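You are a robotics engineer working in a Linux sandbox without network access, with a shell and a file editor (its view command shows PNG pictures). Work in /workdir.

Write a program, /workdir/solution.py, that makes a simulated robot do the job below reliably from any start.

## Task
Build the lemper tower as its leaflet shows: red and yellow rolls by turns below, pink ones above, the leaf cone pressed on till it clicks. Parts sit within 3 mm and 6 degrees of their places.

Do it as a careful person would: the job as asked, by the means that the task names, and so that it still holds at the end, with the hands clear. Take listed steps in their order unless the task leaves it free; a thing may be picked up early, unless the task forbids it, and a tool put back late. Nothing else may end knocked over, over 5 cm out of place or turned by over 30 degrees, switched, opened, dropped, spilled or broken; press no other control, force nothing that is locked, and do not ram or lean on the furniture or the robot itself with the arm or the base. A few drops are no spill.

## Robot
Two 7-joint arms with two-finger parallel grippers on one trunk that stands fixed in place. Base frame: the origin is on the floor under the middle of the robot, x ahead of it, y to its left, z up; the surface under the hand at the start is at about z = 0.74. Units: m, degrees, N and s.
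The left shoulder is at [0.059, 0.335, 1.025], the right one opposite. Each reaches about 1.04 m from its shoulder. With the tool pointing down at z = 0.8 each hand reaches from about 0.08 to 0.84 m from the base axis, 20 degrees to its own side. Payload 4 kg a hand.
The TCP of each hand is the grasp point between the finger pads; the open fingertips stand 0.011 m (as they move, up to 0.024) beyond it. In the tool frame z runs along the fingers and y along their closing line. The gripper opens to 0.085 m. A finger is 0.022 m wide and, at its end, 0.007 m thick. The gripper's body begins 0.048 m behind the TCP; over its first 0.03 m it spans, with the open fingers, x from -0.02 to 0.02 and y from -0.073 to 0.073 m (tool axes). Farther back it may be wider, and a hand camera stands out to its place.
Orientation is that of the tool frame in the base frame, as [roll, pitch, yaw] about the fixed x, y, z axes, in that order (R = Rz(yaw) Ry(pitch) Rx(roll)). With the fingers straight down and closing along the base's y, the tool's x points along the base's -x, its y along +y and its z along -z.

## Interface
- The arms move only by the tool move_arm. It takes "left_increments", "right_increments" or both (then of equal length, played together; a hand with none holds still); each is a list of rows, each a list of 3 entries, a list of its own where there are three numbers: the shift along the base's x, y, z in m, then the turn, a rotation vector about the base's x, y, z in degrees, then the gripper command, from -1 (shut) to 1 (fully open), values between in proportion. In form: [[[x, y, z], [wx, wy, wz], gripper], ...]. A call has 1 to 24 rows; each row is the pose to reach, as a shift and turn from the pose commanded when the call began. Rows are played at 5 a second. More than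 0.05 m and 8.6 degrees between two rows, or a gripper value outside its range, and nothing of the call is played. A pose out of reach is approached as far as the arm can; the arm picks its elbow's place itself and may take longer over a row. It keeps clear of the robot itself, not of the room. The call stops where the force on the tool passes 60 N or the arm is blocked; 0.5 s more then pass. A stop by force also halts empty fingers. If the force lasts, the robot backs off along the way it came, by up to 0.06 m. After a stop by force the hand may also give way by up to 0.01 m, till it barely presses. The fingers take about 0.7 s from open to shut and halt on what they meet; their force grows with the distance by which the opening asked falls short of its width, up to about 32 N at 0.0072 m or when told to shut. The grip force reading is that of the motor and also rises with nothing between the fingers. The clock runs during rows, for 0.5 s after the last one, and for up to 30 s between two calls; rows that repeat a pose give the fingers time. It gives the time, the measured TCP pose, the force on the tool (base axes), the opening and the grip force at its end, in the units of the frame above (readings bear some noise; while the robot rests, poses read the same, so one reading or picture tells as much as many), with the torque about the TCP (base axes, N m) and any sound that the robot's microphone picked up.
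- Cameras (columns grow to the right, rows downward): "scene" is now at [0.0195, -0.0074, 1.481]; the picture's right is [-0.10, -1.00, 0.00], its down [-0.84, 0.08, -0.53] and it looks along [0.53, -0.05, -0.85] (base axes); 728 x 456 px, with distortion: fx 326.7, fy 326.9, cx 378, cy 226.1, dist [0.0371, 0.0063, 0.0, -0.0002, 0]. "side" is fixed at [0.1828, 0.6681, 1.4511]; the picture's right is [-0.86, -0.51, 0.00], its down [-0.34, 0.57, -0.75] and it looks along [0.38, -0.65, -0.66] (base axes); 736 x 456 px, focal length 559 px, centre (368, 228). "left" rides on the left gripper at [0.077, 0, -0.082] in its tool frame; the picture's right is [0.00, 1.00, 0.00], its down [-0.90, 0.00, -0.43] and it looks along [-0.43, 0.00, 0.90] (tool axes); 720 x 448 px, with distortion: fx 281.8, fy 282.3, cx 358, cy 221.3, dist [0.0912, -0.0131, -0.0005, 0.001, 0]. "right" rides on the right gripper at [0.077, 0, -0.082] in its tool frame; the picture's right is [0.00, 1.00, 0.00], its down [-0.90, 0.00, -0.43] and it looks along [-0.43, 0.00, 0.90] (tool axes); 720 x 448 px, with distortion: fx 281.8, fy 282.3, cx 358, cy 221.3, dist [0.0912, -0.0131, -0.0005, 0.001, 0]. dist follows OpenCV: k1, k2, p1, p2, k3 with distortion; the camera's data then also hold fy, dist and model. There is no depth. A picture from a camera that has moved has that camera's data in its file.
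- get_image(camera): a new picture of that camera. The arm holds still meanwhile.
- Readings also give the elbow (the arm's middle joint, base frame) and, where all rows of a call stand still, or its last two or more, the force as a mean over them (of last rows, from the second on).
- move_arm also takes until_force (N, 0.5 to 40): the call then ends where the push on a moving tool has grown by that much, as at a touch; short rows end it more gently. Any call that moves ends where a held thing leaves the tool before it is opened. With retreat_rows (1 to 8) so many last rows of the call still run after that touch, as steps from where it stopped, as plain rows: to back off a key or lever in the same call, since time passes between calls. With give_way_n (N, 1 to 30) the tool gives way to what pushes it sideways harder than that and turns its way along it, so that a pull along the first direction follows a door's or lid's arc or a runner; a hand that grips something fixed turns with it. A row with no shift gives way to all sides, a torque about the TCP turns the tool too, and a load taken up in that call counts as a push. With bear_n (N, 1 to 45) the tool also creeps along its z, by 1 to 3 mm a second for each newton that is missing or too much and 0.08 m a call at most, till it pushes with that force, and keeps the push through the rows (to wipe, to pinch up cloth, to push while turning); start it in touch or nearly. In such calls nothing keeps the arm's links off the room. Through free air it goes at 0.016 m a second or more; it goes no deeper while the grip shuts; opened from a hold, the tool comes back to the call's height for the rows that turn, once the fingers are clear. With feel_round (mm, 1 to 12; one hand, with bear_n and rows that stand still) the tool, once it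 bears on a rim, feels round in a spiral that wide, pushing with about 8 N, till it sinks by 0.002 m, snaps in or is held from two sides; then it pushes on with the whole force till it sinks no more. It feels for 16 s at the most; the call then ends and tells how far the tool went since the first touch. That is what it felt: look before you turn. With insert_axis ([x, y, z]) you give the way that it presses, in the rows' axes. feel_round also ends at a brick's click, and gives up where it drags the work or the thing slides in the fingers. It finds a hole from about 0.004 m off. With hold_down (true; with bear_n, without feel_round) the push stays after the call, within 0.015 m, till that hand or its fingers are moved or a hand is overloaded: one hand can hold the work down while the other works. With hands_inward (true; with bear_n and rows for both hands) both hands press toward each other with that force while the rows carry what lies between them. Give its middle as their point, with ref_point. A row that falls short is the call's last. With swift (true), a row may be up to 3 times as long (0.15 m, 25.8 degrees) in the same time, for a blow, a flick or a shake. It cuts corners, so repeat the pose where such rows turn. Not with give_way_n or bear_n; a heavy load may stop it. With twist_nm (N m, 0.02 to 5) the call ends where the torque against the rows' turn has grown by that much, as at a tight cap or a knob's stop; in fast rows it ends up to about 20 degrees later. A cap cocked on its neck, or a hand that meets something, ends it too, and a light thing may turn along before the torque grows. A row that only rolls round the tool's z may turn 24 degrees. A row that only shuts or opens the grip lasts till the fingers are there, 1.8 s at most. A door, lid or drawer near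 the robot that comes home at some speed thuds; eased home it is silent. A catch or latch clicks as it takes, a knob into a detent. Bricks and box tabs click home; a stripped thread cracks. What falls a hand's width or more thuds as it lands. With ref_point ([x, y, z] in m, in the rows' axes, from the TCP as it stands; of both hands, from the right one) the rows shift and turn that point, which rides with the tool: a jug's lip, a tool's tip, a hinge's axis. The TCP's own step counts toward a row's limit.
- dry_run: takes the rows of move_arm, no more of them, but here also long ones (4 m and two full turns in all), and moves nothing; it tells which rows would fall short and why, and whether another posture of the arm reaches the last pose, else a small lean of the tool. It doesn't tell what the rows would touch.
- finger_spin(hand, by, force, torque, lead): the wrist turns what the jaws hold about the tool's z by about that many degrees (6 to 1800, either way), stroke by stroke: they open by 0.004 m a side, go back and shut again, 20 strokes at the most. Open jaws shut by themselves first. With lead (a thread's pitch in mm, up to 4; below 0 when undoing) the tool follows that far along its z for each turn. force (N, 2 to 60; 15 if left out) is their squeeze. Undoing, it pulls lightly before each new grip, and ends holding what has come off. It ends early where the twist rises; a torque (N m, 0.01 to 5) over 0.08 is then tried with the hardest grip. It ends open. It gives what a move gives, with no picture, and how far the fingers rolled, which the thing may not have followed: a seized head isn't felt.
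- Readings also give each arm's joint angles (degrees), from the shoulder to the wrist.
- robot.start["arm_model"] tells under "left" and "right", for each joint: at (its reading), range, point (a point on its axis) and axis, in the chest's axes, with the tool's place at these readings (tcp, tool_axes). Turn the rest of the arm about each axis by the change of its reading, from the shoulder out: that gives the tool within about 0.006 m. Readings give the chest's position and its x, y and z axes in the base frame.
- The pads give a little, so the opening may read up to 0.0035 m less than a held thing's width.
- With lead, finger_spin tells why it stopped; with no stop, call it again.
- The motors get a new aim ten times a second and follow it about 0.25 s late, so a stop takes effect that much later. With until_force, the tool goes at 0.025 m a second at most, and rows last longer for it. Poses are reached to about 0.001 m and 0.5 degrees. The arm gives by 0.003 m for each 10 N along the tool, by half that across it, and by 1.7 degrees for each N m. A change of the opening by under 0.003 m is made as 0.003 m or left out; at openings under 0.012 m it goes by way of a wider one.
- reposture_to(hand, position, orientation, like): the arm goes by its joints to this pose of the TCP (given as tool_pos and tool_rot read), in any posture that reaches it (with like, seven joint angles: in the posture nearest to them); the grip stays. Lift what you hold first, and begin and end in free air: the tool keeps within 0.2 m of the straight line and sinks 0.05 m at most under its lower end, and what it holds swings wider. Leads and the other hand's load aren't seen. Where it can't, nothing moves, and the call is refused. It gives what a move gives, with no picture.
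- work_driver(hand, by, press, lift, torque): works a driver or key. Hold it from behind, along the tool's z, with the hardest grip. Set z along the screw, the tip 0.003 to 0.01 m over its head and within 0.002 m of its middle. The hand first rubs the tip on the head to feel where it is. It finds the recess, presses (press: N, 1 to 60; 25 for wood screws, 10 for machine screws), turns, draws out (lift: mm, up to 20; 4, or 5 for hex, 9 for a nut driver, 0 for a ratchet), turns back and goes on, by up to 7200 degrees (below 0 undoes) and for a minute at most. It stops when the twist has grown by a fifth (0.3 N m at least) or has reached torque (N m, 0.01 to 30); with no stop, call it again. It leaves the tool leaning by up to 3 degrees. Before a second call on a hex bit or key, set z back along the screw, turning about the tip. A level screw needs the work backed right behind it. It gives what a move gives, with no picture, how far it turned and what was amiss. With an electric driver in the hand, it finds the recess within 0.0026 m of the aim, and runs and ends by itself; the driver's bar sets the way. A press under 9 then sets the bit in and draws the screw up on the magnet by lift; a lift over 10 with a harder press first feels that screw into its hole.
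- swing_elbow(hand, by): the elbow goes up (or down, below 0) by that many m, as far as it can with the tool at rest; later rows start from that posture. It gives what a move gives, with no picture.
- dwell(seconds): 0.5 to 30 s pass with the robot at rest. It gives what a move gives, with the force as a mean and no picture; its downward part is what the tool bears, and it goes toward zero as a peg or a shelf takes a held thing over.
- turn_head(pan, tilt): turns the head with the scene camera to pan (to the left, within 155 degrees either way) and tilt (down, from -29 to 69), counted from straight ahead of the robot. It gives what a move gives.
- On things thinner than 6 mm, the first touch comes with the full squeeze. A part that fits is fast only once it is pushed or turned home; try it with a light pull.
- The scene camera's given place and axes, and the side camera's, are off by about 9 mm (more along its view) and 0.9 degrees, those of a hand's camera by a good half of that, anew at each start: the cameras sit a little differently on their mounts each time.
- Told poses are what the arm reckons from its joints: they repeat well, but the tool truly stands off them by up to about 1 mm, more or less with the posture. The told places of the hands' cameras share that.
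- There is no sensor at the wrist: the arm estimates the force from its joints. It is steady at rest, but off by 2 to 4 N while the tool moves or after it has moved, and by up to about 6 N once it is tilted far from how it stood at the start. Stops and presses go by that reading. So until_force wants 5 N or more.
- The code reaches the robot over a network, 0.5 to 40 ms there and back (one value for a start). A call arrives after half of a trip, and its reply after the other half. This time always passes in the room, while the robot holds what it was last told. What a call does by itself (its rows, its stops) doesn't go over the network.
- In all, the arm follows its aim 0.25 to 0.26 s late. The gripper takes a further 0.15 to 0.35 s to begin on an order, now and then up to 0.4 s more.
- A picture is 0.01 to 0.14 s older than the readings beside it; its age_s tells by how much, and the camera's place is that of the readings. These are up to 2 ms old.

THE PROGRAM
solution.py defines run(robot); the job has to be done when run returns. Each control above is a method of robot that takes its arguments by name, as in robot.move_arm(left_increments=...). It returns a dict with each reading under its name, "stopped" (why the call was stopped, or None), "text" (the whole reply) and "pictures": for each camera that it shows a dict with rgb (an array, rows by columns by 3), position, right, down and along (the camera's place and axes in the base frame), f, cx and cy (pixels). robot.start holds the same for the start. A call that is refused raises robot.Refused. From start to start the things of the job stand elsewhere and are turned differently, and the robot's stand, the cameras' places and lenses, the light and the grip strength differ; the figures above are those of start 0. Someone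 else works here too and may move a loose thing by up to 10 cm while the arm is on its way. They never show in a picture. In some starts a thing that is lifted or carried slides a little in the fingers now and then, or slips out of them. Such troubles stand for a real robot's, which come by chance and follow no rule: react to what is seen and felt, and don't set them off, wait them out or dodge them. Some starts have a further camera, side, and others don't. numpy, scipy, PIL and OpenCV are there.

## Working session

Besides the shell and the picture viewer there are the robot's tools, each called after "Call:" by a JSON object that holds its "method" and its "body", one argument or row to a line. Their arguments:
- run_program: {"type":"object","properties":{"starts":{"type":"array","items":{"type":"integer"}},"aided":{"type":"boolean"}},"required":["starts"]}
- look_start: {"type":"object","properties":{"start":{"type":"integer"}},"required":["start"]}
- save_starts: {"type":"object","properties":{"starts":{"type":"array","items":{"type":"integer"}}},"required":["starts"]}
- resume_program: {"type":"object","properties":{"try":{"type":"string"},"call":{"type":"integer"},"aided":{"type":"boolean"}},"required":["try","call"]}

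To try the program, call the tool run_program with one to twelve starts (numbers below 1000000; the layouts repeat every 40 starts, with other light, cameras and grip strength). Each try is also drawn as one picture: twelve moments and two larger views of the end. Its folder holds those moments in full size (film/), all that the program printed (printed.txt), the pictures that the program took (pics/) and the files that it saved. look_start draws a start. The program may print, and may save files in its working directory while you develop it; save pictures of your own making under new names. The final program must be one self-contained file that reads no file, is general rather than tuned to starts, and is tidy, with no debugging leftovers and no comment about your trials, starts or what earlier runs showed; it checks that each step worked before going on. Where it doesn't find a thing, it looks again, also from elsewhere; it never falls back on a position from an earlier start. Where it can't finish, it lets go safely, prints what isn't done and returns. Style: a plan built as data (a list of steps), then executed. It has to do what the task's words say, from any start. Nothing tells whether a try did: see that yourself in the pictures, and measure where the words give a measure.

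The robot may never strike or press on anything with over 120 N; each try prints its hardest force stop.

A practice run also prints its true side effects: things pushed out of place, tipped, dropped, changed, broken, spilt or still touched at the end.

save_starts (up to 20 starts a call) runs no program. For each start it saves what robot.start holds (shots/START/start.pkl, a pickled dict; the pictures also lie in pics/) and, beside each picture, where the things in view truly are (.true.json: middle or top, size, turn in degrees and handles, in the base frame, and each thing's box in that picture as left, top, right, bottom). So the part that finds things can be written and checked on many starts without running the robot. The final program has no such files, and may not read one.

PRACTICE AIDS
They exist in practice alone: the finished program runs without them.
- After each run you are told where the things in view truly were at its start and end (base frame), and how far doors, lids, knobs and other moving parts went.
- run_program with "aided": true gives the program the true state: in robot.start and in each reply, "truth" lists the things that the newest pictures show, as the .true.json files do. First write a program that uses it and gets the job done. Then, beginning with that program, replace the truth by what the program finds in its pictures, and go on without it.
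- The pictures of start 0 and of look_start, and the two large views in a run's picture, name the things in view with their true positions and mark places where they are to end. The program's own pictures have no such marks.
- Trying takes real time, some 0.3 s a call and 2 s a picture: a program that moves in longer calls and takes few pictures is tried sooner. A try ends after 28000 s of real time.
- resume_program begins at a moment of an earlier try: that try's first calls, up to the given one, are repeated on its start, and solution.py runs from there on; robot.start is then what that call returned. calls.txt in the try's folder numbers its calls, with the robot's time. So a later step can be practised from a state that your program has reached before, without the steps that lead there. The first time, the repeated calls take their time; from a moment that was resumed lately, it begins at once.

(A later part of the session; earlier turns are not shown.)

```bash
cd /workdir && ls && wc -l src/* && cat src/50_arm.py
```

```text
build.sh
main.py
pics
runs
shots
solution.py
src
src_bak1
src_bak2
src_bak3
src_bak4
src_bak5
src_bak6
src_bak7
start0
tools
view
  150 src/10_head.py
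  132 src/20_view.py
  298 src/30_shapes.py
  104 src/40_fit.py
  197 src/45_find.py
   96 src/47_terrain.py
  262 src/50_arm.py
  197 src/60_plan.py
  202 src/70_place.py
  355 src/80_build.py
 1993 total
# -------------------------------------------------------------------------------------- arms

LENS = np.array([0.077, 0, -0.082])
GAZE = np.array([-0.4315, 0, 0.9021])
SWIVELS = np.arange(-45, 76, 10.0)
OPEN, OVERSHOOT, HUB = 0.085, 0.0048, (0.44, 0.36, 1.13)


def between(start, end, share):
    step = turn(rotvec(start, end), share)[:3, :3]
    return pose(start[:3, 3] + share * (end[:3, 3] - start[:3, 3]), step @ start[:3, :3])


def crossings(start, end):
    """Two rows of poses on the straight line from pose to pose: the tool rolls one way round, or the other."""
    a, b = start[:3, 2], end[:3, 2]
    lean = unit(np.cross(a, b)) * angle(a, b)
    roll = heading((inverse(turn(lean, 1) @ start) @ end)[:3, 0])
    for total in (roll, roll - np.copysign(360, roll)):
        shares = np.linspace(0, 1, 2 + int(max(distance(start, end) / 0.015, (abs(total) + angle(a, b)) / 6)))
        yield [pose(start[:3, 3] + s * (end[:3, 3] - start[:3, 3]),
                    (turn(lean, s) @ start @ turn(Z, s * total))[:3, :3]) for s in shares]


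def subdivide(start, waypoints, step, degrees):
    """Poses along the straight legs through the waypoints, no farther apart than step and degrees."""
    poses = []
    for end in waypoints:
        count = int(np.ceil(max(distance(start, end) / step, swing(start, end) / degrees, 0.01)))
        poses += [between(start, end, k / count) for k in range(1, count + 1)]
        start = end
    return poses


def zyz(matrices):
    """The z, y, z angles of rotations, with a positive middle one."""
    m = matrices
    return np.degrees(np.stack([np.arctan2(m[:, 1, 2], m[:, 0, 2]), np.arccos(np.clip(m[:, 2, 2], -1, 1)),
                                np.arctan2(m[:, 2, 1], -m[:, 2, 0])], 1))


class Kinematics:
    """One arm's joints: which postures reach a pose, and how a straight move changes them."""

    def __init__(self, start, side):
        model = start["arm_model"][side]
        chest = pose(start["chest position"], np.array(start["chest axes"]).T)
        self.rest, self.limits = np.array(model["at"]), np.array(model["range"])
        self.points = apply(chest, model["point"])
        self.axes = unit(np.array(model["axis"]) @ chest[:3, :3].T)
        self.tool = chest @ pose(model["tcp"], np.array(model["tool_axes"]).T)
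        self.outward = 1 if side == "left" else -1
        tool, points, axes = self.forward(np.zeros(7))
        self.shoulder = np.r_[points[0, :2], points[1, 2]]
        self.upper, self.fore, self.hand = np.diff([points[1, 2], points[3, 2], points[5, 2], tool[2, 3]])
        self.signs = np.sign(axes.sum(1))
        self.upright = tool[:3, :3]

    def forward(self, joints):
        """The tool's pose, and the joints' points and axes."""
        chain, points, axes = np.eye(4), [], []
        for point, axis, change in zip(self.points, self.axes, joints - self.rest):
            points.append(chain[:3, :3] @ point + chain[:3, 3])
            axes.append(chain[:3, :3] @ axis)
            link = turn(axis, change)
            link[:3, 3] = point - link[:3, :3] @ point
            chain = chain @ link
        return chain @ self.tool, np.array(points), np.array(axes)

    def postures(self, tool):
        """Near enough, the joints for this pose at each of the elbow's swivels; none if too far."""
        line = tool[:3, 3] - self.hand * tool[:3, 2] - self.shoulder
        span = np.linalg.norm(line)
        cosine = (self.upper ** 2 + span ** 2 - self.fore ** 2) / (2 * self.upper * span)
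        if cosine >= 1:
            return np.zeros((0, 7))
        out = unit(np.cross(Z, line))
        swivel = np.radians(SWIVELS)[:, None] * self.outward
        lift = np.cos(swivel) * np.cross(line / span, out) + np.sin(swivel) * out
        upper = cosine * line / span + np.sqrt(1 - cosine ** 2) * lift
        fore = unit(line - self.upper * upper)
        hinge = unit(np.cross(upper, fore)) * self.signs[3]
        first, second = (np.stack([np.cross(hinge, link), hinge, link], -1) for link in (upper, fore))
        bend = np.degrees(np.arccos((upper * fore).sum(1))) * self.signs[3]
        shoulder, wrist = zyz(first), zyz(second.transpose(0, 2, 1) @ tool[:3, :3] @ self.upright.T)
        for angles, sign in ((shoulder, self.signs[1]), (wrist, self.signs[5])):
            if sign < 0:
                angles[:] = angles * (1, -1, 1) + (180, 0, 180)
        return wrap(np.c_[shoulder, bend, wrist] * self.signs)

    def strain(self, joints):
        """How awkward postures are: about 1 is fine, 10 or more will not do."""
        margin = np.minimum(joints - self.limits[:, 0], self.limits[:, 1] - joints)
        near_limit = (np.maximum(0, 1 - margin / [30, 30, 30, 22, 30, 18, 25]) ** 2).sum(-1)
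        low_elbow = np.maximum(0, np.abs(joints[..., 1]) - 65) / 20
        wrist_in_line = np.maximum(0, 1 - np.abs(joints[..., 5]) / 25)
        askew = (joints[..., 2] + 30) / 75
        return 16 * near_limit + low_elbow ** 2 + 12 * wrist_in_line ** 2 + askew ** 2

    def ease(self, tool):
        """The least strain with which the pose is reached."""
        return float(self.strain(self.postures(tool)).min(initial=np.inf))

    def best_posture(self, tool):
        postures = self.postures(tool)
        return postures[np.argmin(self.strain(postures))]

    def follow(self, joints, waypoints):
        """The worst strain and the last posture of a straight move through the waypoints."""
        joints, worst = np.array(joints, float), 0.0
        tool, points, axes = self.forward(joints)
        for aim in subdivide(tool, waypoints, 0.06, 15):
            for _ in range(6):
                gap = np.r_[aim[:3, 3] - tool[:3, 3], 0.3 * np.radians(rotvec(tool, aim))]
                if np.abs(gap).max() < 0.001:
                    break
                slopes = np.r_[np.cross(axes, tool[:3, 3] - points).T, 0.3 * axes.T]
                joints += np.degrees(slopes.T @ np.linalg.solve(slopes @ slopes.T + 2e-5 * np.eye(6), gap))
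                tool, points, axes = self.forward(joints)
            else:
                return np.inf, joints
            worst = max(worst, float(self.strain(joints)))
            if worst > 30:
                return np.inf, joints
        return worst, joints


class Arm:
    """One arm with its gripper and its camera. aim is the pose that it was last told."""

    def __init__(self, robot, side):
        self.robot, self.side = robot, side
        self.kinematics, self.camera = Kinematics(robot.start, side), Camera()
        self.outward = self.kinematics.outward
        self.grip, self.width, self.calibrated, self.heard = OPEN, 0.0, False, ""
        self.take(robot.start)
        self.aim = self.tool

    def take(self, reply):
        """Keeps the readings of a reply."""
        def reading(name):
            return np.array(reply[f"{self.side}_{name}"], float)
        self.heard += str(reply.get("heard", ""))
        self.tool = pose(reading("tool_pos"), Rotation.from_euler("xyz", reading("tool_rot"), True).as_matrix())
        self.joints, self.force = reading("joint angles"), reading("force")
        self.opening, self.squeeze = float(reading("opening")), float(reading("grip_force"))

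    def play(self, poses, **options):
        """One call of move_arm; returns why it ended early, or None."""
        grip = float(np.clip(2 * self.grip / OPEN - 1, -1, 1))
        rows = [[(p[:3, 3] - self.aim[:3, 3]).tolist(), rotvec(self.aim, p).tolist(), grip] for p in poses]
        reply = self.robot.move_arm(**{f"{self.side}_increments": rows}, **options)
        self.take(reply)
        stopped = reply["stopped"]
        if not stopped and (distance(self.tool, poses[-1]) > 0.006 or swing(self.tool, poses[-1]) > 3):
            stopped = "it fell short of the pose"
        self.aim = self.tool if stopped else between(poses[-1], self.tool, 0.3)
        return stopped

    def move(self, waypoints, step=0.04, **options):
        """Goes straight through the waypoints, also if its load slides; returns why it was stopped, or None."""
        poses = [self.aim] + subdivide(self.aim, waypoints, step, 7.5)
        poses = [between(*poses[:2], 0.35), *poses[1:-1], between(*poses[-2:], 0.7), poses[-1], poses[-1]]
        slides = 0
        while poses:
            count = int(np.ceil(len(poses) / np.ceil(len(poses) / 22)))
            stopped = self.play(poses[:count], **options)
            if stopped:
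                slides += 1
                if "left the tool" not in stopped or slides > 6 or not self.holds(3):
                    return stopped
                count = int(np.argmin([distance(self.tool, p) + swing(self.tool, p) / 200 for p in poses[:count]]))
            poses = poses[count:]
        return None

    def go(self, waypoints, **options):
        """Like move, for a way that has to be free."""
        stopped = self.move(waypoints, **options)
        if stopped:
            raise Trouble(f"the {self.side} arm was stopped: {stopped}")

    def feel(self, target, force):
        """Goes slowly to the pose; false if something stops the hand before it."""
        resting = self.force
        for _ in range(4):
            before = self.tool
            stopped = self.move([target], step=0.01, until_force=force)
            if not stopped:
                return True
            if ("force" not in stopped or np.linalg.norm(self.force - resting) > force - 1
                    or distance(before, self.tool) < 0.002 or distance(self.tool, target) < 0.004):
                break
        return distance(self.tool, target) < 0.002

    def press(self, force, rows, **options):
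        """Bears straight down with the force."""
        self.play([self.aim] * rows, bear_n=force, insert_axis=[0, 0, -1], **options)
        self.aim = self.tool

    def set_grip(self, opening, readings=1):
        """Moves the fingers and waits till they rest for so many readings; squeeze is then the mean of these."""
        self.grip, squeezes = opening, []
        for _ in range(readings + 8):
            gap = self.opening
            stopped = self.play([self.aim] * 3)
            squeezes = [*squeezes, self.squeeze] if not stopped and abs(self.opening - gap) < 0.0006 else []
            if len(squeezes) == readings:
                self.squeeze = float(np.mean(squeezes))
                break

    def grasp(self, width, soft):
        """Takes a soft thing so lightly that it bears the jaws' overshoot; tighter only if it hardly presses back."""
        self.width = width
        if not soft:
            return self.set_grip(0.0)
        for share in (0.80, 0.775, 0.75):
            self.set_grip(share * width + OVERSHOOT, 4)
            if self.squeeze > 0.9:
                break
            self.set_grip(width + 0.006)

    def holds(self, readings=0):
        """Whether the fingers press on the thing that they took; a faint squeeze is read anew."""
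        if readings or self.squeeze < 0.6:
            self.set_grip(self.grip, readings or 3)
        return 0.7 * self.width < self.opening < 1.15 * self.width and self.squeeze > 0.35

    def reposture(self, target):
        """Goes by its joints to the pose, in the posture that suits it best."""
        angles = Rotation.from_matrix(target[:3, :3]).as_euler("xyz", degrees=True)
        try:
            self.take(self.robot.reposture_to(
                hand=self.side, position=target[:3, 3].tolist(), orientation=angles.tolist(),
                like=self.kinematics.best_posture(target).tolist()))
        except self.robot.Refused as refusal:
            raise Trouble(f"the {self.side} arm cannot change its posture: {refusal}")
        self.aim = self.tool

    def upright(self, position, yaw):
        """A pose with the fingers down; position and yaw are the left arm's, and mirrored for the right."""
        return shifted(turn(Z, yaw * self.outward) @ DOWN, np.multiply(position, (1, self.outward, 1)))

    def hubs(self):
        """Poses in free air at which the arm may change its posture."""
        return [self.upright(HUB, yaw) for yaw in range(60, 301, 60)]

    def look(self):
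        picture = self.robot.get_image(camera=self.side)["pictures"][self.side]
        return View(picture, self.camera, self.tool, self.opening)


def obliqueness(tool):
    """How far the hand's camera looks from straight down."""
    return angle(tool[:3, :3] @ GAZE, -Z)


def gaze_at(point, yaw, pitch, away):
    """The tool's pose for a look at the point from that far away; at pitch 25 it is straight down."""
    tool = turn(Z, yaw) @ turn(Y, pitch) @ DOWN
    return shifted(tool, point - tool[:3, :3] @ (LENS + away * GAZE))
```

```bash
cd /workdir && cat tools/mkgrip.sh && cat tools/griptest5.py && cat tools/gstat.py && cat src/10_head.py
```

```text
#!/bin/bash
cd /workdir; ./build.sh; (cat main.py; echo "STYLES, REPS = $1, $2"; cat tools/griptest${3:-2}.py) > solution.py


def run(robot):
    out = open('grips.txt', 'w')
    st = {}
    class R:
        start, Refused = robot.start, robot.Refused
        def __getattr__(s, name):
            def call(**kw):
                rep = getattr(robot, name)(**kw)
                if name == 'move_arm': st['rep'] = rep
                return rep
            return call
    b = Builder(R(), make_plan())
    b.survey()
    rolls = [t for t in b.things if t.shape.soft]
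    n = 0
    for i, thing in enumerate(rolls):
        pl = Planner(b.arms, b.terrain, thing, b.without(thing))
        hs = [(h.cost, k, h) for k, h in pl.holds(thing.pose).items() if abs(thing.shape.grips[k[1]].width - .038) < 1e-4]
        if not hs: continue
        _, (arm, k), h = min(hs, key=lambda x: x[0])
        opening = thing.shape.grips[k].opening
        b.use(arm); arm.grip = opening
        try:
            b.travel(arm, backed(h.tool, STANDOFF)); v = arm.look()
            place, merit = recognise(thing.shape, thing.pose, [v], b.without(thing), (0.006, 0.006, 0.002, 3, 3, 10))
            if merit < .5: continue
            place = b.terrain.rested(thing.shape, place)
            arm.go([place @ inverse(thing.pose) @ h.tool])
        except Trouble as t:
            continue
        n += 1
        centre = arm.aim
        out.write('\nroll %d %s %s %s lean %.0f' % (i, arm.side, thing.shape.name, thing.middle.round(3), 180 - tilt(centre)))
        def note():
            rep = st['rep']; dt = rep['t'] - st.get('t', 0); st['t'] = rep['t']
            return '%.1f/%.1f(%.1f)%s ' % (arm.opening * 1000, arm.squeeze, dt, '!' if rep['stopped'] else '')
        try:
          for rep in range(REPS):
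            k = (rep + n) % len(STYLES)
            arm.set_grip(opening); arm.move([centre]); note(); line = ''
            for seq in STYLES[k]:
                rows = [[[0, 0, dz / 1000], [0, 0, 0], 2 * a / 85 - 1] for a, dz in seq]
                r = b.arms[0].robot.move_arm(**{arm.side + '_increments': rows}); arm.take(r); arm.grip = seq[-1][0] / 1000
                arm.aim = arm.tool if r['stopped'] else shifted(arm.aim, seq[-1][1] / 1000 * Z)
                line = note()
            arm.play([arm.aim]); line += note(); arm.play([arm.aim]); line += note()
            if '!' in line or arm.squeeze > 7: arm.play([arm.aim] * 4); line += note()
            out.write('\n S%d %s' % (k, line)); out.flush()
          arm.set_grip(opening); arm.move([backed(arm.aim, STANDOFF)])
        except Trouble: pass
import sys,re,collections
for run in sys.argv[1:]:
    S=collections.defaultdict(list)
    for l in open(f'/workdir/runs/{run}/grips.txt'):
        if l.startswith('roll'): roll=l.split()[1]
        m=re.match(r' S(\d+) (.*)',l)
        if m:
            v=[(float(a),float(b),float(c),bool(d)) for a,b,c,d in re.findall(r'([\d.]+)/([\d.]+)\(([\d.]+)\)(!?)',m[2])]
            bad=any(x[3] for x in v) or max(x[0] for x in v)-min(x[0] for x in v)>1.1 or max(x[1] for x in v)-min(x[1] for x in v)>2.2
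            S[m[1]].append((bad,roll,m[2],v))
    print(run)
    for k in sorted(S):
        ok=[x[3] for x in S[k] if not x[0]]
        print(' S'+k,sum(x[0] for x in S[k]),'of',len(S[k]),'rolls',''.join(x[1] for x in S[k] if x[0]),'| t',' '.join('%.1f'%v[0][2] for v in ok),'| steady',' '.join('%.1f/%.1f'%v[-1][:2] for v in ok[::4]))
"""Builds the lemper tower: red and yellow rolls by turns on the base, the spacer, the upper
tier, pink rolls over the yellow ones, and the leaf cone pressed on till it clicks.

The parts are found by fitting their known shapes to the hand cameras' pictures. Lengths are in
metres, angles in degrees, and poses are 4 x 4 matrices in the robot's base frame.
"""
from collections import namedtuple
from dataclasses import dataclass
from functools import cached_property, lru_cache
from itertools import product

import cv2
import numpy as np
from scipy import ndimage
from scipy.spatial.transform import Rotation

TABLE_Z = 0.740
BOARD_Z = 0.749
BOARD_SIZE = (0.245, 0.860)
WORK_AREA = ((0.10, 1.00), (-0.84, 0.84))

X, Y, Z = np.eye(3)
DOWN = np.diag([-1.0, 1, -1, 1])


class Trouble(Exception):
    """An attempt went wrong; the step may be tried again."""


# ---------------------------------------------------------------------------------- geometry

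def unit(v):
    return v / np.maximum(np.linalg.norm(v, axis=-1, keepdims=True), 1e-12)


def pose(position=(0, 0, 0), rotation=np.eye(3)):
    matrix = np.eye(4)
    matrix[:3, :3], matrix[:3, 3] = rotation, position
    return matrix


def turn(axis, degrees):
    return pose(rotation=cv2.Rodrigues(np.asarray(axis, float) * np.radians(degrees))[0])


def twist(step):
    """The pose for a shift and a rotation vector in radians."""
    return pose(step[:3], cv2.Rodrigues(np.array(step[3:], float))[0])


def inverse(p):
    return np.linalg.inv(p)


def apply(p, points):
    return np.asarray(points) @ p[:3, :3].T + p[:3, 3]


def shifted(p, shift):
    return pose(shift) @ p


def turned(p, axis, degrees, pivot=None):
    """The pose turned about an axis of the base frame through the pivot (its own origin)."""
    pivot = p[:3, 3] if pivot is None else np.asarray(pivot)
    return pose(pivot) @ turn(axis, degrees) @ pose(-pivot) @ p


def rotvec(start, end):
    """The turn from one pose to another, in base axes and degrees."""
    return Rotation.from_matrix(end[:3, :3] @ start[:3, :3].T).as_rotvec(degrees=True)


def distance(a, b):
    return float(np.linalg.norm(a[:3, 3] - b[:3, 3]))


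def swing(a, b):
    return float(np.linalg.norm(rotvec(a, b)))


def angle(u, v):
    return float(np.degrees(np.arccos(np.clip(unit(u) @ unit(v), -1, 1))))


def tilt(p):
    return angle(p[:3, 2], Z)


def heading(v):
    return float(np.degrees(np.arctan2(v[1], v[0])))


def wrap(degrees, period=360):
    return (degrees + period / 2) % period - period / 2


def ramp(value, low, high):
    return np.clip((value - low) / (high - low), 0, 1)


def spokes(count):
    a = (np.arange(count) + 0.5) * 2 * np.pi / count
    return np.c_[np.cos(a), np.sin(a), np.zeros(count)]


def square_grid(span, step):
    """Level shifts of up to span each way."""
    return np.array(list(product(*[np.arange(-span, span + 1e-6, step)] * 2, [0])))


def box_points(low, high, step):
    """Points on the faces of a box."""
    axes = [np.linspace(a, b, max(2, int(np.ceil((b - a) / step)) + 1)) for a, b in zip(low, high)]
    grid = np.stack(np.meshgrid(*axes), -1).reshape(-1, 3)
    return grid[(np.isclose(grid, low) | np.isclose(grid, high)).any(1)]


def behind_boxes(eye, points, boxes):
    """Which points a box, given by two corners, hides from the eye."""
    boxes = np.asarray(boxes)
    rays = points - eye
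    rays = np.where(np.abs(rays) < 1e-9, 1e-9, rays)
    t = (boxes[:, :, None, :] - eye) / rays
    near, far = t.min(1).max(-1), t.max(1).min(-1)
    return ((near < far) & (near < 1) & (far > 0)).any(0)


def finger_reach(opening):
    """How far the fingertips stand beyond the tool's point."""
    return np.interp(opening, [0, 0.025, 0.046, 0.065, 0.085], [0.024, 0.0235, 0.0215, 0.0175, 0.011])


def gripper_boxes(opening):
    """The hand's outline as boxes in the tool frame; the first two are the finger pads."""
    half, tip = opening / 2, finger_reach(opening)
    finger = [((-0.011, half, tip - 0.0375), (0.011, half + 0.0075, tip)),
              ((-0.014, half + 0.002, tip - 0.045), (0.014, half + 0.016, tip - 0.031)),
              ((-0.019, half - 0.002, tip - 0.060), (0.019, half + 0.031, tip - 0.040)),
              ((-0.020, 0.0, -0.095), (0.020, 0.073, -0.048))]
    boxes = []
    for (x0, y0, z0), (x1, y1, z1) in finger:
        boxes += [((x0, y0, z0), (x1, y1, z1)), ((x0, -y1, z0), (x1, -y0, z1))]
    return np.array(boxes + [((-0.054, -0.018, -0.120), (-0.030, 0.018, -0.084)),
                             ((-0.038, -0.038, -0.150), (0.038, 0.038, -0.097)),
                             ((0.062, -0.015, -0.115), (0.099, 0.015, -0.083)),
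                             ((0.0, -0.046, -0.175), (0.086, 0.046, -0.146)),
                             ((-0.046, -0.046, -0.360), (0.046, 0.046, -0.150))])
```

```bash
cd /workdir && cat src/80_build.py
```

```text
# ---------------------------------------------------------------------------------- building

Step = namedtuple("Step", "part tray place rise covers", defaults=[False])
Load = namedtuple("Load", "thing move origin inside")
LIFT, ENTRY, MOST_SLIDE = 0.03, 0.012, 0.008
MOST_OFFSET, MOST_TILT = 0.0025, 3.5
MOST_TROUBLES, MOST_MOVES = 10, 120


def make_plan():
    """The leaflet's steps.

    place is the part's pose on its tray, and rise how far above that it starts down. A part that
    covers the rolls below it goes on only after these have been measured once more.
    """
    base, tier = Base(), Tier()
    pole, deck, sleeve = base.post[1], base.floor + Spacer.length, tier.post[1]
    return [*(Step("red roll", "base", base.seat(k), LIFT) for k in (1, 3, 5)),
            *(Step("yellow roll", "base", base.seat(k), LIFT) for k in (0, 2, 4)),
            Step("spacer", "base", pose((base.floor + Spacer.length / 2) * Z), pole - base.floor + ENTRY),
            Step("upper tier", "base", pose(deck * Z), pole - deck + ENTRY, covers=True),
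            *(Step("pink roll", "upper tier", tier.seat(k), LIFT) for k in (0, 1, 2)),
            Step("cone", "upper tier", pose(sleeve * Z), pole - deck - sleeve + ENTRY, covers=True)]


def misfit(shape, place, goal):
    """How far a thing is from its goal, as a share of what is allowed."""
    offset = np.linalg.norm((place[:3, 3] - goal[:3, 3]) * (1, 1, 0.7))
    askew = min(angle(place[:3, 2], (goal @ twin)[:3, 2]) for twin in shape.twins[:2])
    if shape.round:
        return max(offset / MOST_OFFSET, askew / shape.leeway)
    return max(offset / MOST_OFFSET, askew / MOST_TILT, min(swing(place, goal @ t) for t in shape.twins) / shape.leeway)


def has_clicked(arm):
    return "snap" in arm.heard or "click" in arm.heard


class Builder(Workplace):
    """Carries out the steps of the plan."""

    def __init__(self, robot, plan):
        super().__init__(robot)
        self.plan, self.failed, self.doubted, self.staged, self.load = plan, [], [], [], None
        self.clicked, self.inspected, self.trusted = False, True, True

    def tray(self, step):
        return next(iter(self.named(step.tray)), None)

    def goal(self, step):
        return self.tray(step).pose @ step.place

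    def seated(self, thing, step):
        """Whether the thing is the step's part in its place; for the cone, the click is the proof."""
        if thing.shape.name != step.part or self.tray(step) is None:
            return False
        allowed = 4 * self.clicked if step.part == "cone" else 2.3 if self.riders(thing) else 1
        return misfit(thing.shape, thing.pose, self.goal(step)) < allowed

    def done(self, step):
        return any(self.seated(thing, step) for thing in self.things)

    def settle(self):
        """Notes which things sit in their places; the others are loose."""
        def worth(place):
            return place[0, 0] / 2 + sum(
                thing.shape.name == step.part and misfit(thing.shape, thing.pose, place @ step.place) < 1
                for step, thing in product(self.plan, self.things) if step.tray == "base")

        for base in self.named("base"):
            if not self.riders(base):
                base.pose = max((level(base.pose) @ twin for twin in base.shape.twins), key=worth)
        for thing in self.things:
            thing.on = next((self.tray(step) for step in self.plan if self.seated(thing, step)), None)

    def loose(self, name):
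        return [thing for thing in self.named(name) if thing.on is None]

    def on_pole(self, name):
        """The poses that the part may have if it has fallen onto the pole."""
        shape = self.shapes[name]
        return [self.goal(step) @ turn(Z, yaw) for step in self.plan if step.part == name and self.tray(step)
                for yaw in ([] if shape.soft else [0] if shape.round else range(0, 120, 8))]

    def choose(self, things, step):
        """The best first move for one of the things toward the step's goal, or toward a free spot."""
        for patient in (False, True):
            choices = []
            for thing in things:
                planner = Planner(self.arms, self.terrain, thing, self.without(thing))
                for move in planner.moves(self.goal(step) if step else None, patient, self.staged):
                    tried = any(arm is move.arm and distance(tool, move.pick.tool) < 0.003
                                and swing(tool, move.pick.tool) < 5 for arm, tool in self.failed)
                    if not tried and planner.works(move, step.rise if move.final else LIFT):
                        choices.append((thing, move))
                        break
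            if choices:
                return min(choices, key=lambda choice: choice[1].cost)
        return None

    def next_move(self, step):
        """A thing and its move: the step's part, or something that is in that part's way."""
        shape, parts = self.shapes[step.part], self.loose(step.part)
        movable = [thing for thing in self.without(*self.named("base")) if thing.on is None]
        strays = [thing for thing in movable if Obstacles(None, [thing]).gap(self.goal(step), load_body(shape)) < 0.001]
        neighbours = [thing for thing in movable
                      if any(0 < np.linalg.norm(thing.middle - p.middle) < 0.07 + thing.shape.size for p in parts)]
        return (self.choose([thing for thing in strays if thing in parts] if strays else parts, step)
                or self.choose(strays or neighbours, None))

    def advance(self, step):
        """Does the next thing that brings the step nearer to being done."""
        wanted = [thing.shape.name for thing in self.lost]
        wanted += [step.tray] * (self.tray(step) is None) + [step.part] * (not self.loose(step.part))
        if wanted:
            return self.seek(self.shapes[wanted[0]], self.on_pole(wanted[0]))
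        choice = self.next_move(step)
        if choice is None:
            self.failed = []
            for thing in self.loose(step.part):
                self.forget(thing)
            raise Trouble(f"there is no way to bring the {step.part} to its place")
        thing, move = choice
        if move.final and step.covers and not (self.inspected and move.arm is self.arms[0]):
            return self.inspect([move.arm])
        if self.pick(thing, move):
            self.deliver(step if move.final else None)

    def pick(self, thing, move):
        """Takes the thing; false if a last look shows that the move has to be planned anew."""
        arm, grip, shape, planned = move.arm, move.grip, thing.shape, thing.pose
        self.use(arm)
        self.failed.append((arm, move.pick.tool))
        views, known = [], list(self.things)
        if obliqueness(move.pick.tool) > 40:
            views = self.tour(arm, sorted(self.viewpoints(arm, thing.middle, 0.2),
                                          key=lambda tool: swing(tool, move.pick.tool))[:1])
        arm.grip = grip.opening
        self.travel(arm, backed(move.pick.tool, STANDOFF))
        views.append(arm.look())
        place, merit = recognise(shape, planned, views, self.without(thing), (0.006, 0.006, 0.002, 3, 3, 10))
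        if merit < (LIKELY if any(distance(planned, earlier) < 0.006 for earlier in self.doubted) else shape.sure):
            self.doubted.append(planned)
            self.forget(thing)
            return False
        thing.pose = self.terrain.rested(shape, place)
        self.review(views)
        self.settle()
        target = thing.pose @ inverse(planned) @ move.pick.tool
        gap = Obstacles(self.terrain, self.without(thing)).gap(target, hand_body(grip.width, grip.opening))
        if thing.on or known != self.things:
            self.failed.pop()
            return False
        if gap < LEAST_GAP / 2 or distance(target, move.pick.tool) > 0.008 or swing(target, move.pick.tool) > 12:
            return False
        arm.go([backed(target, 0.035)])
        if not arm.feel(target, 5):
            raise Trouble(f"the fingers met something on their way to the {shape.name}")
        self.load = Load(thing, move, arm.aim, inverse(grip.tool))
        arm.grasp(grip.width, shape.soft)
        if not arm.holds():
            raise Trouble(f"the fingers did not get hold of the {shape.name}")
        return True

    def watch(self, step=None):
        """Sees how the load sits in the fingers, and where the step's tray stands; returns how far it has slid."""
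        arm, (thing, _, _, before) = self.arms[0], self.load
        if not arm.holds():
            raise Trouble(f"the {thing.shape.name} has slipped out of the fingers")
        view = arm.look()
        inside = in_hand(thing.shape, before, view)
        if inside is None:
            raise Trouble(f"the {thing.shape.name} is not seen in the hand")
        self.load, thing.pose = self.load._replace(inside=inside), arm.tool @ inside
        if step and not isinstance(thing.shape, Tray) and not self.follow_tray(self.tray(step), [view], 0.37):
            self.inspected = self.trusted = False
            raise Trouble(f"the {step.tray} is not where it was")
        return distance(before, inside)

    def way_to(self, end, rise):
        """The loaded hand's waypoints to rise above a pose of the tool, or None."""
        arm, (thing, move, _, inside) = self.arms[0], self.load
        planner = Planner([arm], self.terrain, thing, self.without(thing))
        route = planner.carry(arm, arm.joints, arm.aim, end, move.grip, inside, rise, MOST_STRAIN + 4)
        return route and route.waypoints

    def line_up(self, step):
        """Brings the load above its place, on the step's tray or on a free spot; returns the tool's goal."""
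        arm, (thing, move, _, _) = self.arms[0], self.load
        rise = step.rise if step else LIFT
        put = inverse(self.tray(step).pose) @ move.put.place if step else move.put.place

        def target():
            return (self.tray(step).pose @ put if step else put) @ inverse(self.load.inside)

        for _ in range(4):
            waypoints = self.way_to(target(), rise)
            if not waypoints:
                raise Trouble(f"there is no way to carry the {thing.shape.name} as it is held")
            for leg in (waypoints[:-1], waypoints[-1:]):
                arm.go(leg, step=0.03)
                self.watch(step)
                entry = shifted(target(), rise * Z)
                if distance(entry, waypoints[-1]) > 0.005 or swing(entry, waypoints[-1]) > 6:
                    break
            else:
                arm.go([entry])
                return target()
        raise Trouble(f"the {thing.shape.name} does not stay still in the fingers")

    def deliver(self, step):
        """Takes the load to the step's place, or without a step to its move's free spot."""
        arm, thing = self.arms[0], self.load.thing
        arm.go([shifted(arm.aim, LIFT * Z)], step=0.015)
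        if self.watch() > MOST_SLIDE:
            raise Trouble(f"the {thing.shape.name} has slid in the fingers")
        target = self.line_up(step)
        if step and not thing.shape.soft:
            self.thread(arm, target, step)
        elif not arm.feel(shifted(target, -0.002 * Z), 5) and distance(arm.tool, target) > 0.007:
            raise Trouble(f"the {thing.shape.name} met something on its way down")
        self.release(upward=bool(step) and step.part == "cone")
        self.inspected, self.failed, self.staged = False, [], [] if step else [*self.staged, thing.pose]
        self.check(thing, step)

    def thread(self, arm, target, step):
        """Slides the held part down the pole till it sits; the cone is pressed on till it clicks."""
        def above():
            return arm.tool[2, 3] - target[2, 3]

        arm.heard = ""
        for _ in range(3):
            arm.feel(shifted(arm.aim, (target[2, 3] - arm.aim[2, 3] - 0.003) * Z), 8)
            if above() < step.rise - ENTRY - 0.006:
                break
            arm.press(8, 4, feel_round=5)
        if above() > step.rise - ENTRY - 0.006:
            raise Trouble(f"the {step.part} does not find the pole")
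        if step.part == "cone":
            for force in (10, 14, 18, 22, 26, 30):
                if not has_clicked(arm) and above() > -0.005:
                    arm.press(force, 6)
            self.clicked = has_clicked(arm)
        elif above() > 0.004:
            raise Trouble(f"the {step.part} does not go down the pole")
        elif not self.load.thing.shape.round:
            self.true_up(self.goal(step))

    def true_up(self, goal):
        """Turns the held tray on the pole till its pockets stand as they should."""
        arm, thing = self.arms[0], self.load.thing
        for _ in range(3):
            self.watch()
            error = wrap(heading(goal[:3, 0]) - heading(thing.pose[:3, 0]), thing.shape.period)
            if abs(error) < 1:
                break
            arm.go([turned(arm.aim, Z, error, thing.pose[:3, 3])])

    def release(self, upward=False):
        """Lets the load go and draws the fingers back; upward, they first rise clear of what lies under them."""
        arm, (thing, move, _, inside) = self.arms[0], self.load
        thing.pose, self.load = arm.tool @ inside, None
        arm.set_grip(move.grip.opening)
        if upward:
            arm.play([shifted(arm.aim, LIFT * Z)] * 3)
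        arm.move([backed(arm.aim, STANDOFF)], step=0.025)

    def check(self, thing, step):
        """Measures where a thing that was let go has come to rest."""
        shape = thing.shape
        if step and step.part == "cone":
            if not self.clicked:
                raise Trouble("the cone has not clicked")
            return
        for second_look in (False, True):
            views = self.examine(thing.middle, 0.2, 2) if second_look else [self.arms[0].look()]
            if step and not isinstance(shape, Tray):
                self.follow_tray(self.tray(step), views)
            place, merit = recognise(shape, thing.pose, views, self.without(thing), (0.004, 0.004, 0.002, 4, 4, 6))
            if step and abs(place[2, 3] - self.goal(step)[2, 3]) < 0.004:
                place[2, 3] = self.goal(step)[2, 3]
            if merit > shape.sure and (not step or misfit(shape, place, self.goal(step)) < 0.8):
                break
        thing.pose = self.terrain.rested(shape, place)
        if merit < shape.sure:
            self.forget(thing)
        if merit < shape.sure or step and not self.seated(thing, step):
            raise Trouble(f"the {shape.name} does not lie where it was put")

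    def inspect(self, arms=None):
        """Measures the top tray of the tower, and the rolls on it, afresh."""
        self.trusted = True
        tray = next(iter([tier for tier in self.named("upper tier") if tier.on] + self.named("base")), None)
        if tray is None:
            raise Trouble("the tower is not to be seen")
        views = self.examine(tray.pose[:3, 3] + 0.03 * Z, 0.27, 3, arms)
        if not (self.follow_tray(tray, views) or self.relocate(tray, views)):
            self.forget(tray)
            raise Trouble(f"the {tray.shape.name} is not where it was")
        for roll in [thing for thing in self.things if thing.on is tray and thing.shape.soft]:
            roll.pose, merit = refine(roll.shape, roll.pose, views, self.without(roll), (0.004, 0.004, 0.004, 8, 8, 5))
            if merit < LIKELY:
                self.forget(roll)
        self.review(views)
        self.inspected = True

    def put_back(self):
        """Lowers the load onto the place that it was taken from."""
        arm, origin = self.arms[0], self.load.origin
        for _ in range(3):
            if arm.holds() and (np.linalg.norm(arm.aim[:2, 3] - origin[:2, 3]) > 0.005 or swing(arm.aim, origin) > 5):
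                arm.move(self.way_to(origin, LIFT) or [raised(arm.aim, 1.0), raised(origin, 1.0)], step=0.03)
        if arm.holds():
            slid = (arm.aim @ self.load.inside)[2, 3] - (arm.aim @ inverse(self.load.move.grip.tool))[2, 3]
            arm.feel(shifted(arm.aim, (origin[2, 3] - arm.aim[2, 3] - min(slid, 0)) * Z), 5)

    def recover(self):
        """After trouble, leaves the hand empty and clear; what it held is then looked for anew."""
        arm = self.arms[0]
        if self.load:
            thing = self.load.thing
            self.put_back()
            self.release()
            self.forget(thing)
        elif arm.aim[2, 3] < 0.95:
            arm.move([backed(arm.aim, 0.04)], step=0.025)

    def attempt(self, action, *arguments):
        """Whether the action went through without trouble."""
        try:
            action(*arguments)
        except (Trouble, self.arms[0].robot.Refused, np.linalg.LinAlgError) as trouble:
            print(f"Trouble: {trouble}.")
            return False
        return True

    def build(self):
        troubles, step = 0, None
        for _ in range(MOST_MOVES):
            self.settle()
            previous, step = step, next((step for step in self.plan if not self.done(step)), None)
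            troubles *= step is previous
            if troubles >= MOST_TROUBLES or self.inspected and (self.clicked or step is None):
                break
            if not (self.attempt(self.advance, step) if step and self.trusted and not self.clicked
                    else self.attempt(self.inspect)):
                troubles += 1
                self.attempt(self.recover)
        self.attempt(self.park, self.arms[0])
        undone = [f"{step.part} on the {step.tray}" for step in self.plan if not self.done(step)]
        print(f"Not done: {', '.join(undone)}." if undone else "The tower is built.")


def run(robot):
    Builder(robot, make_plan()).build()
```

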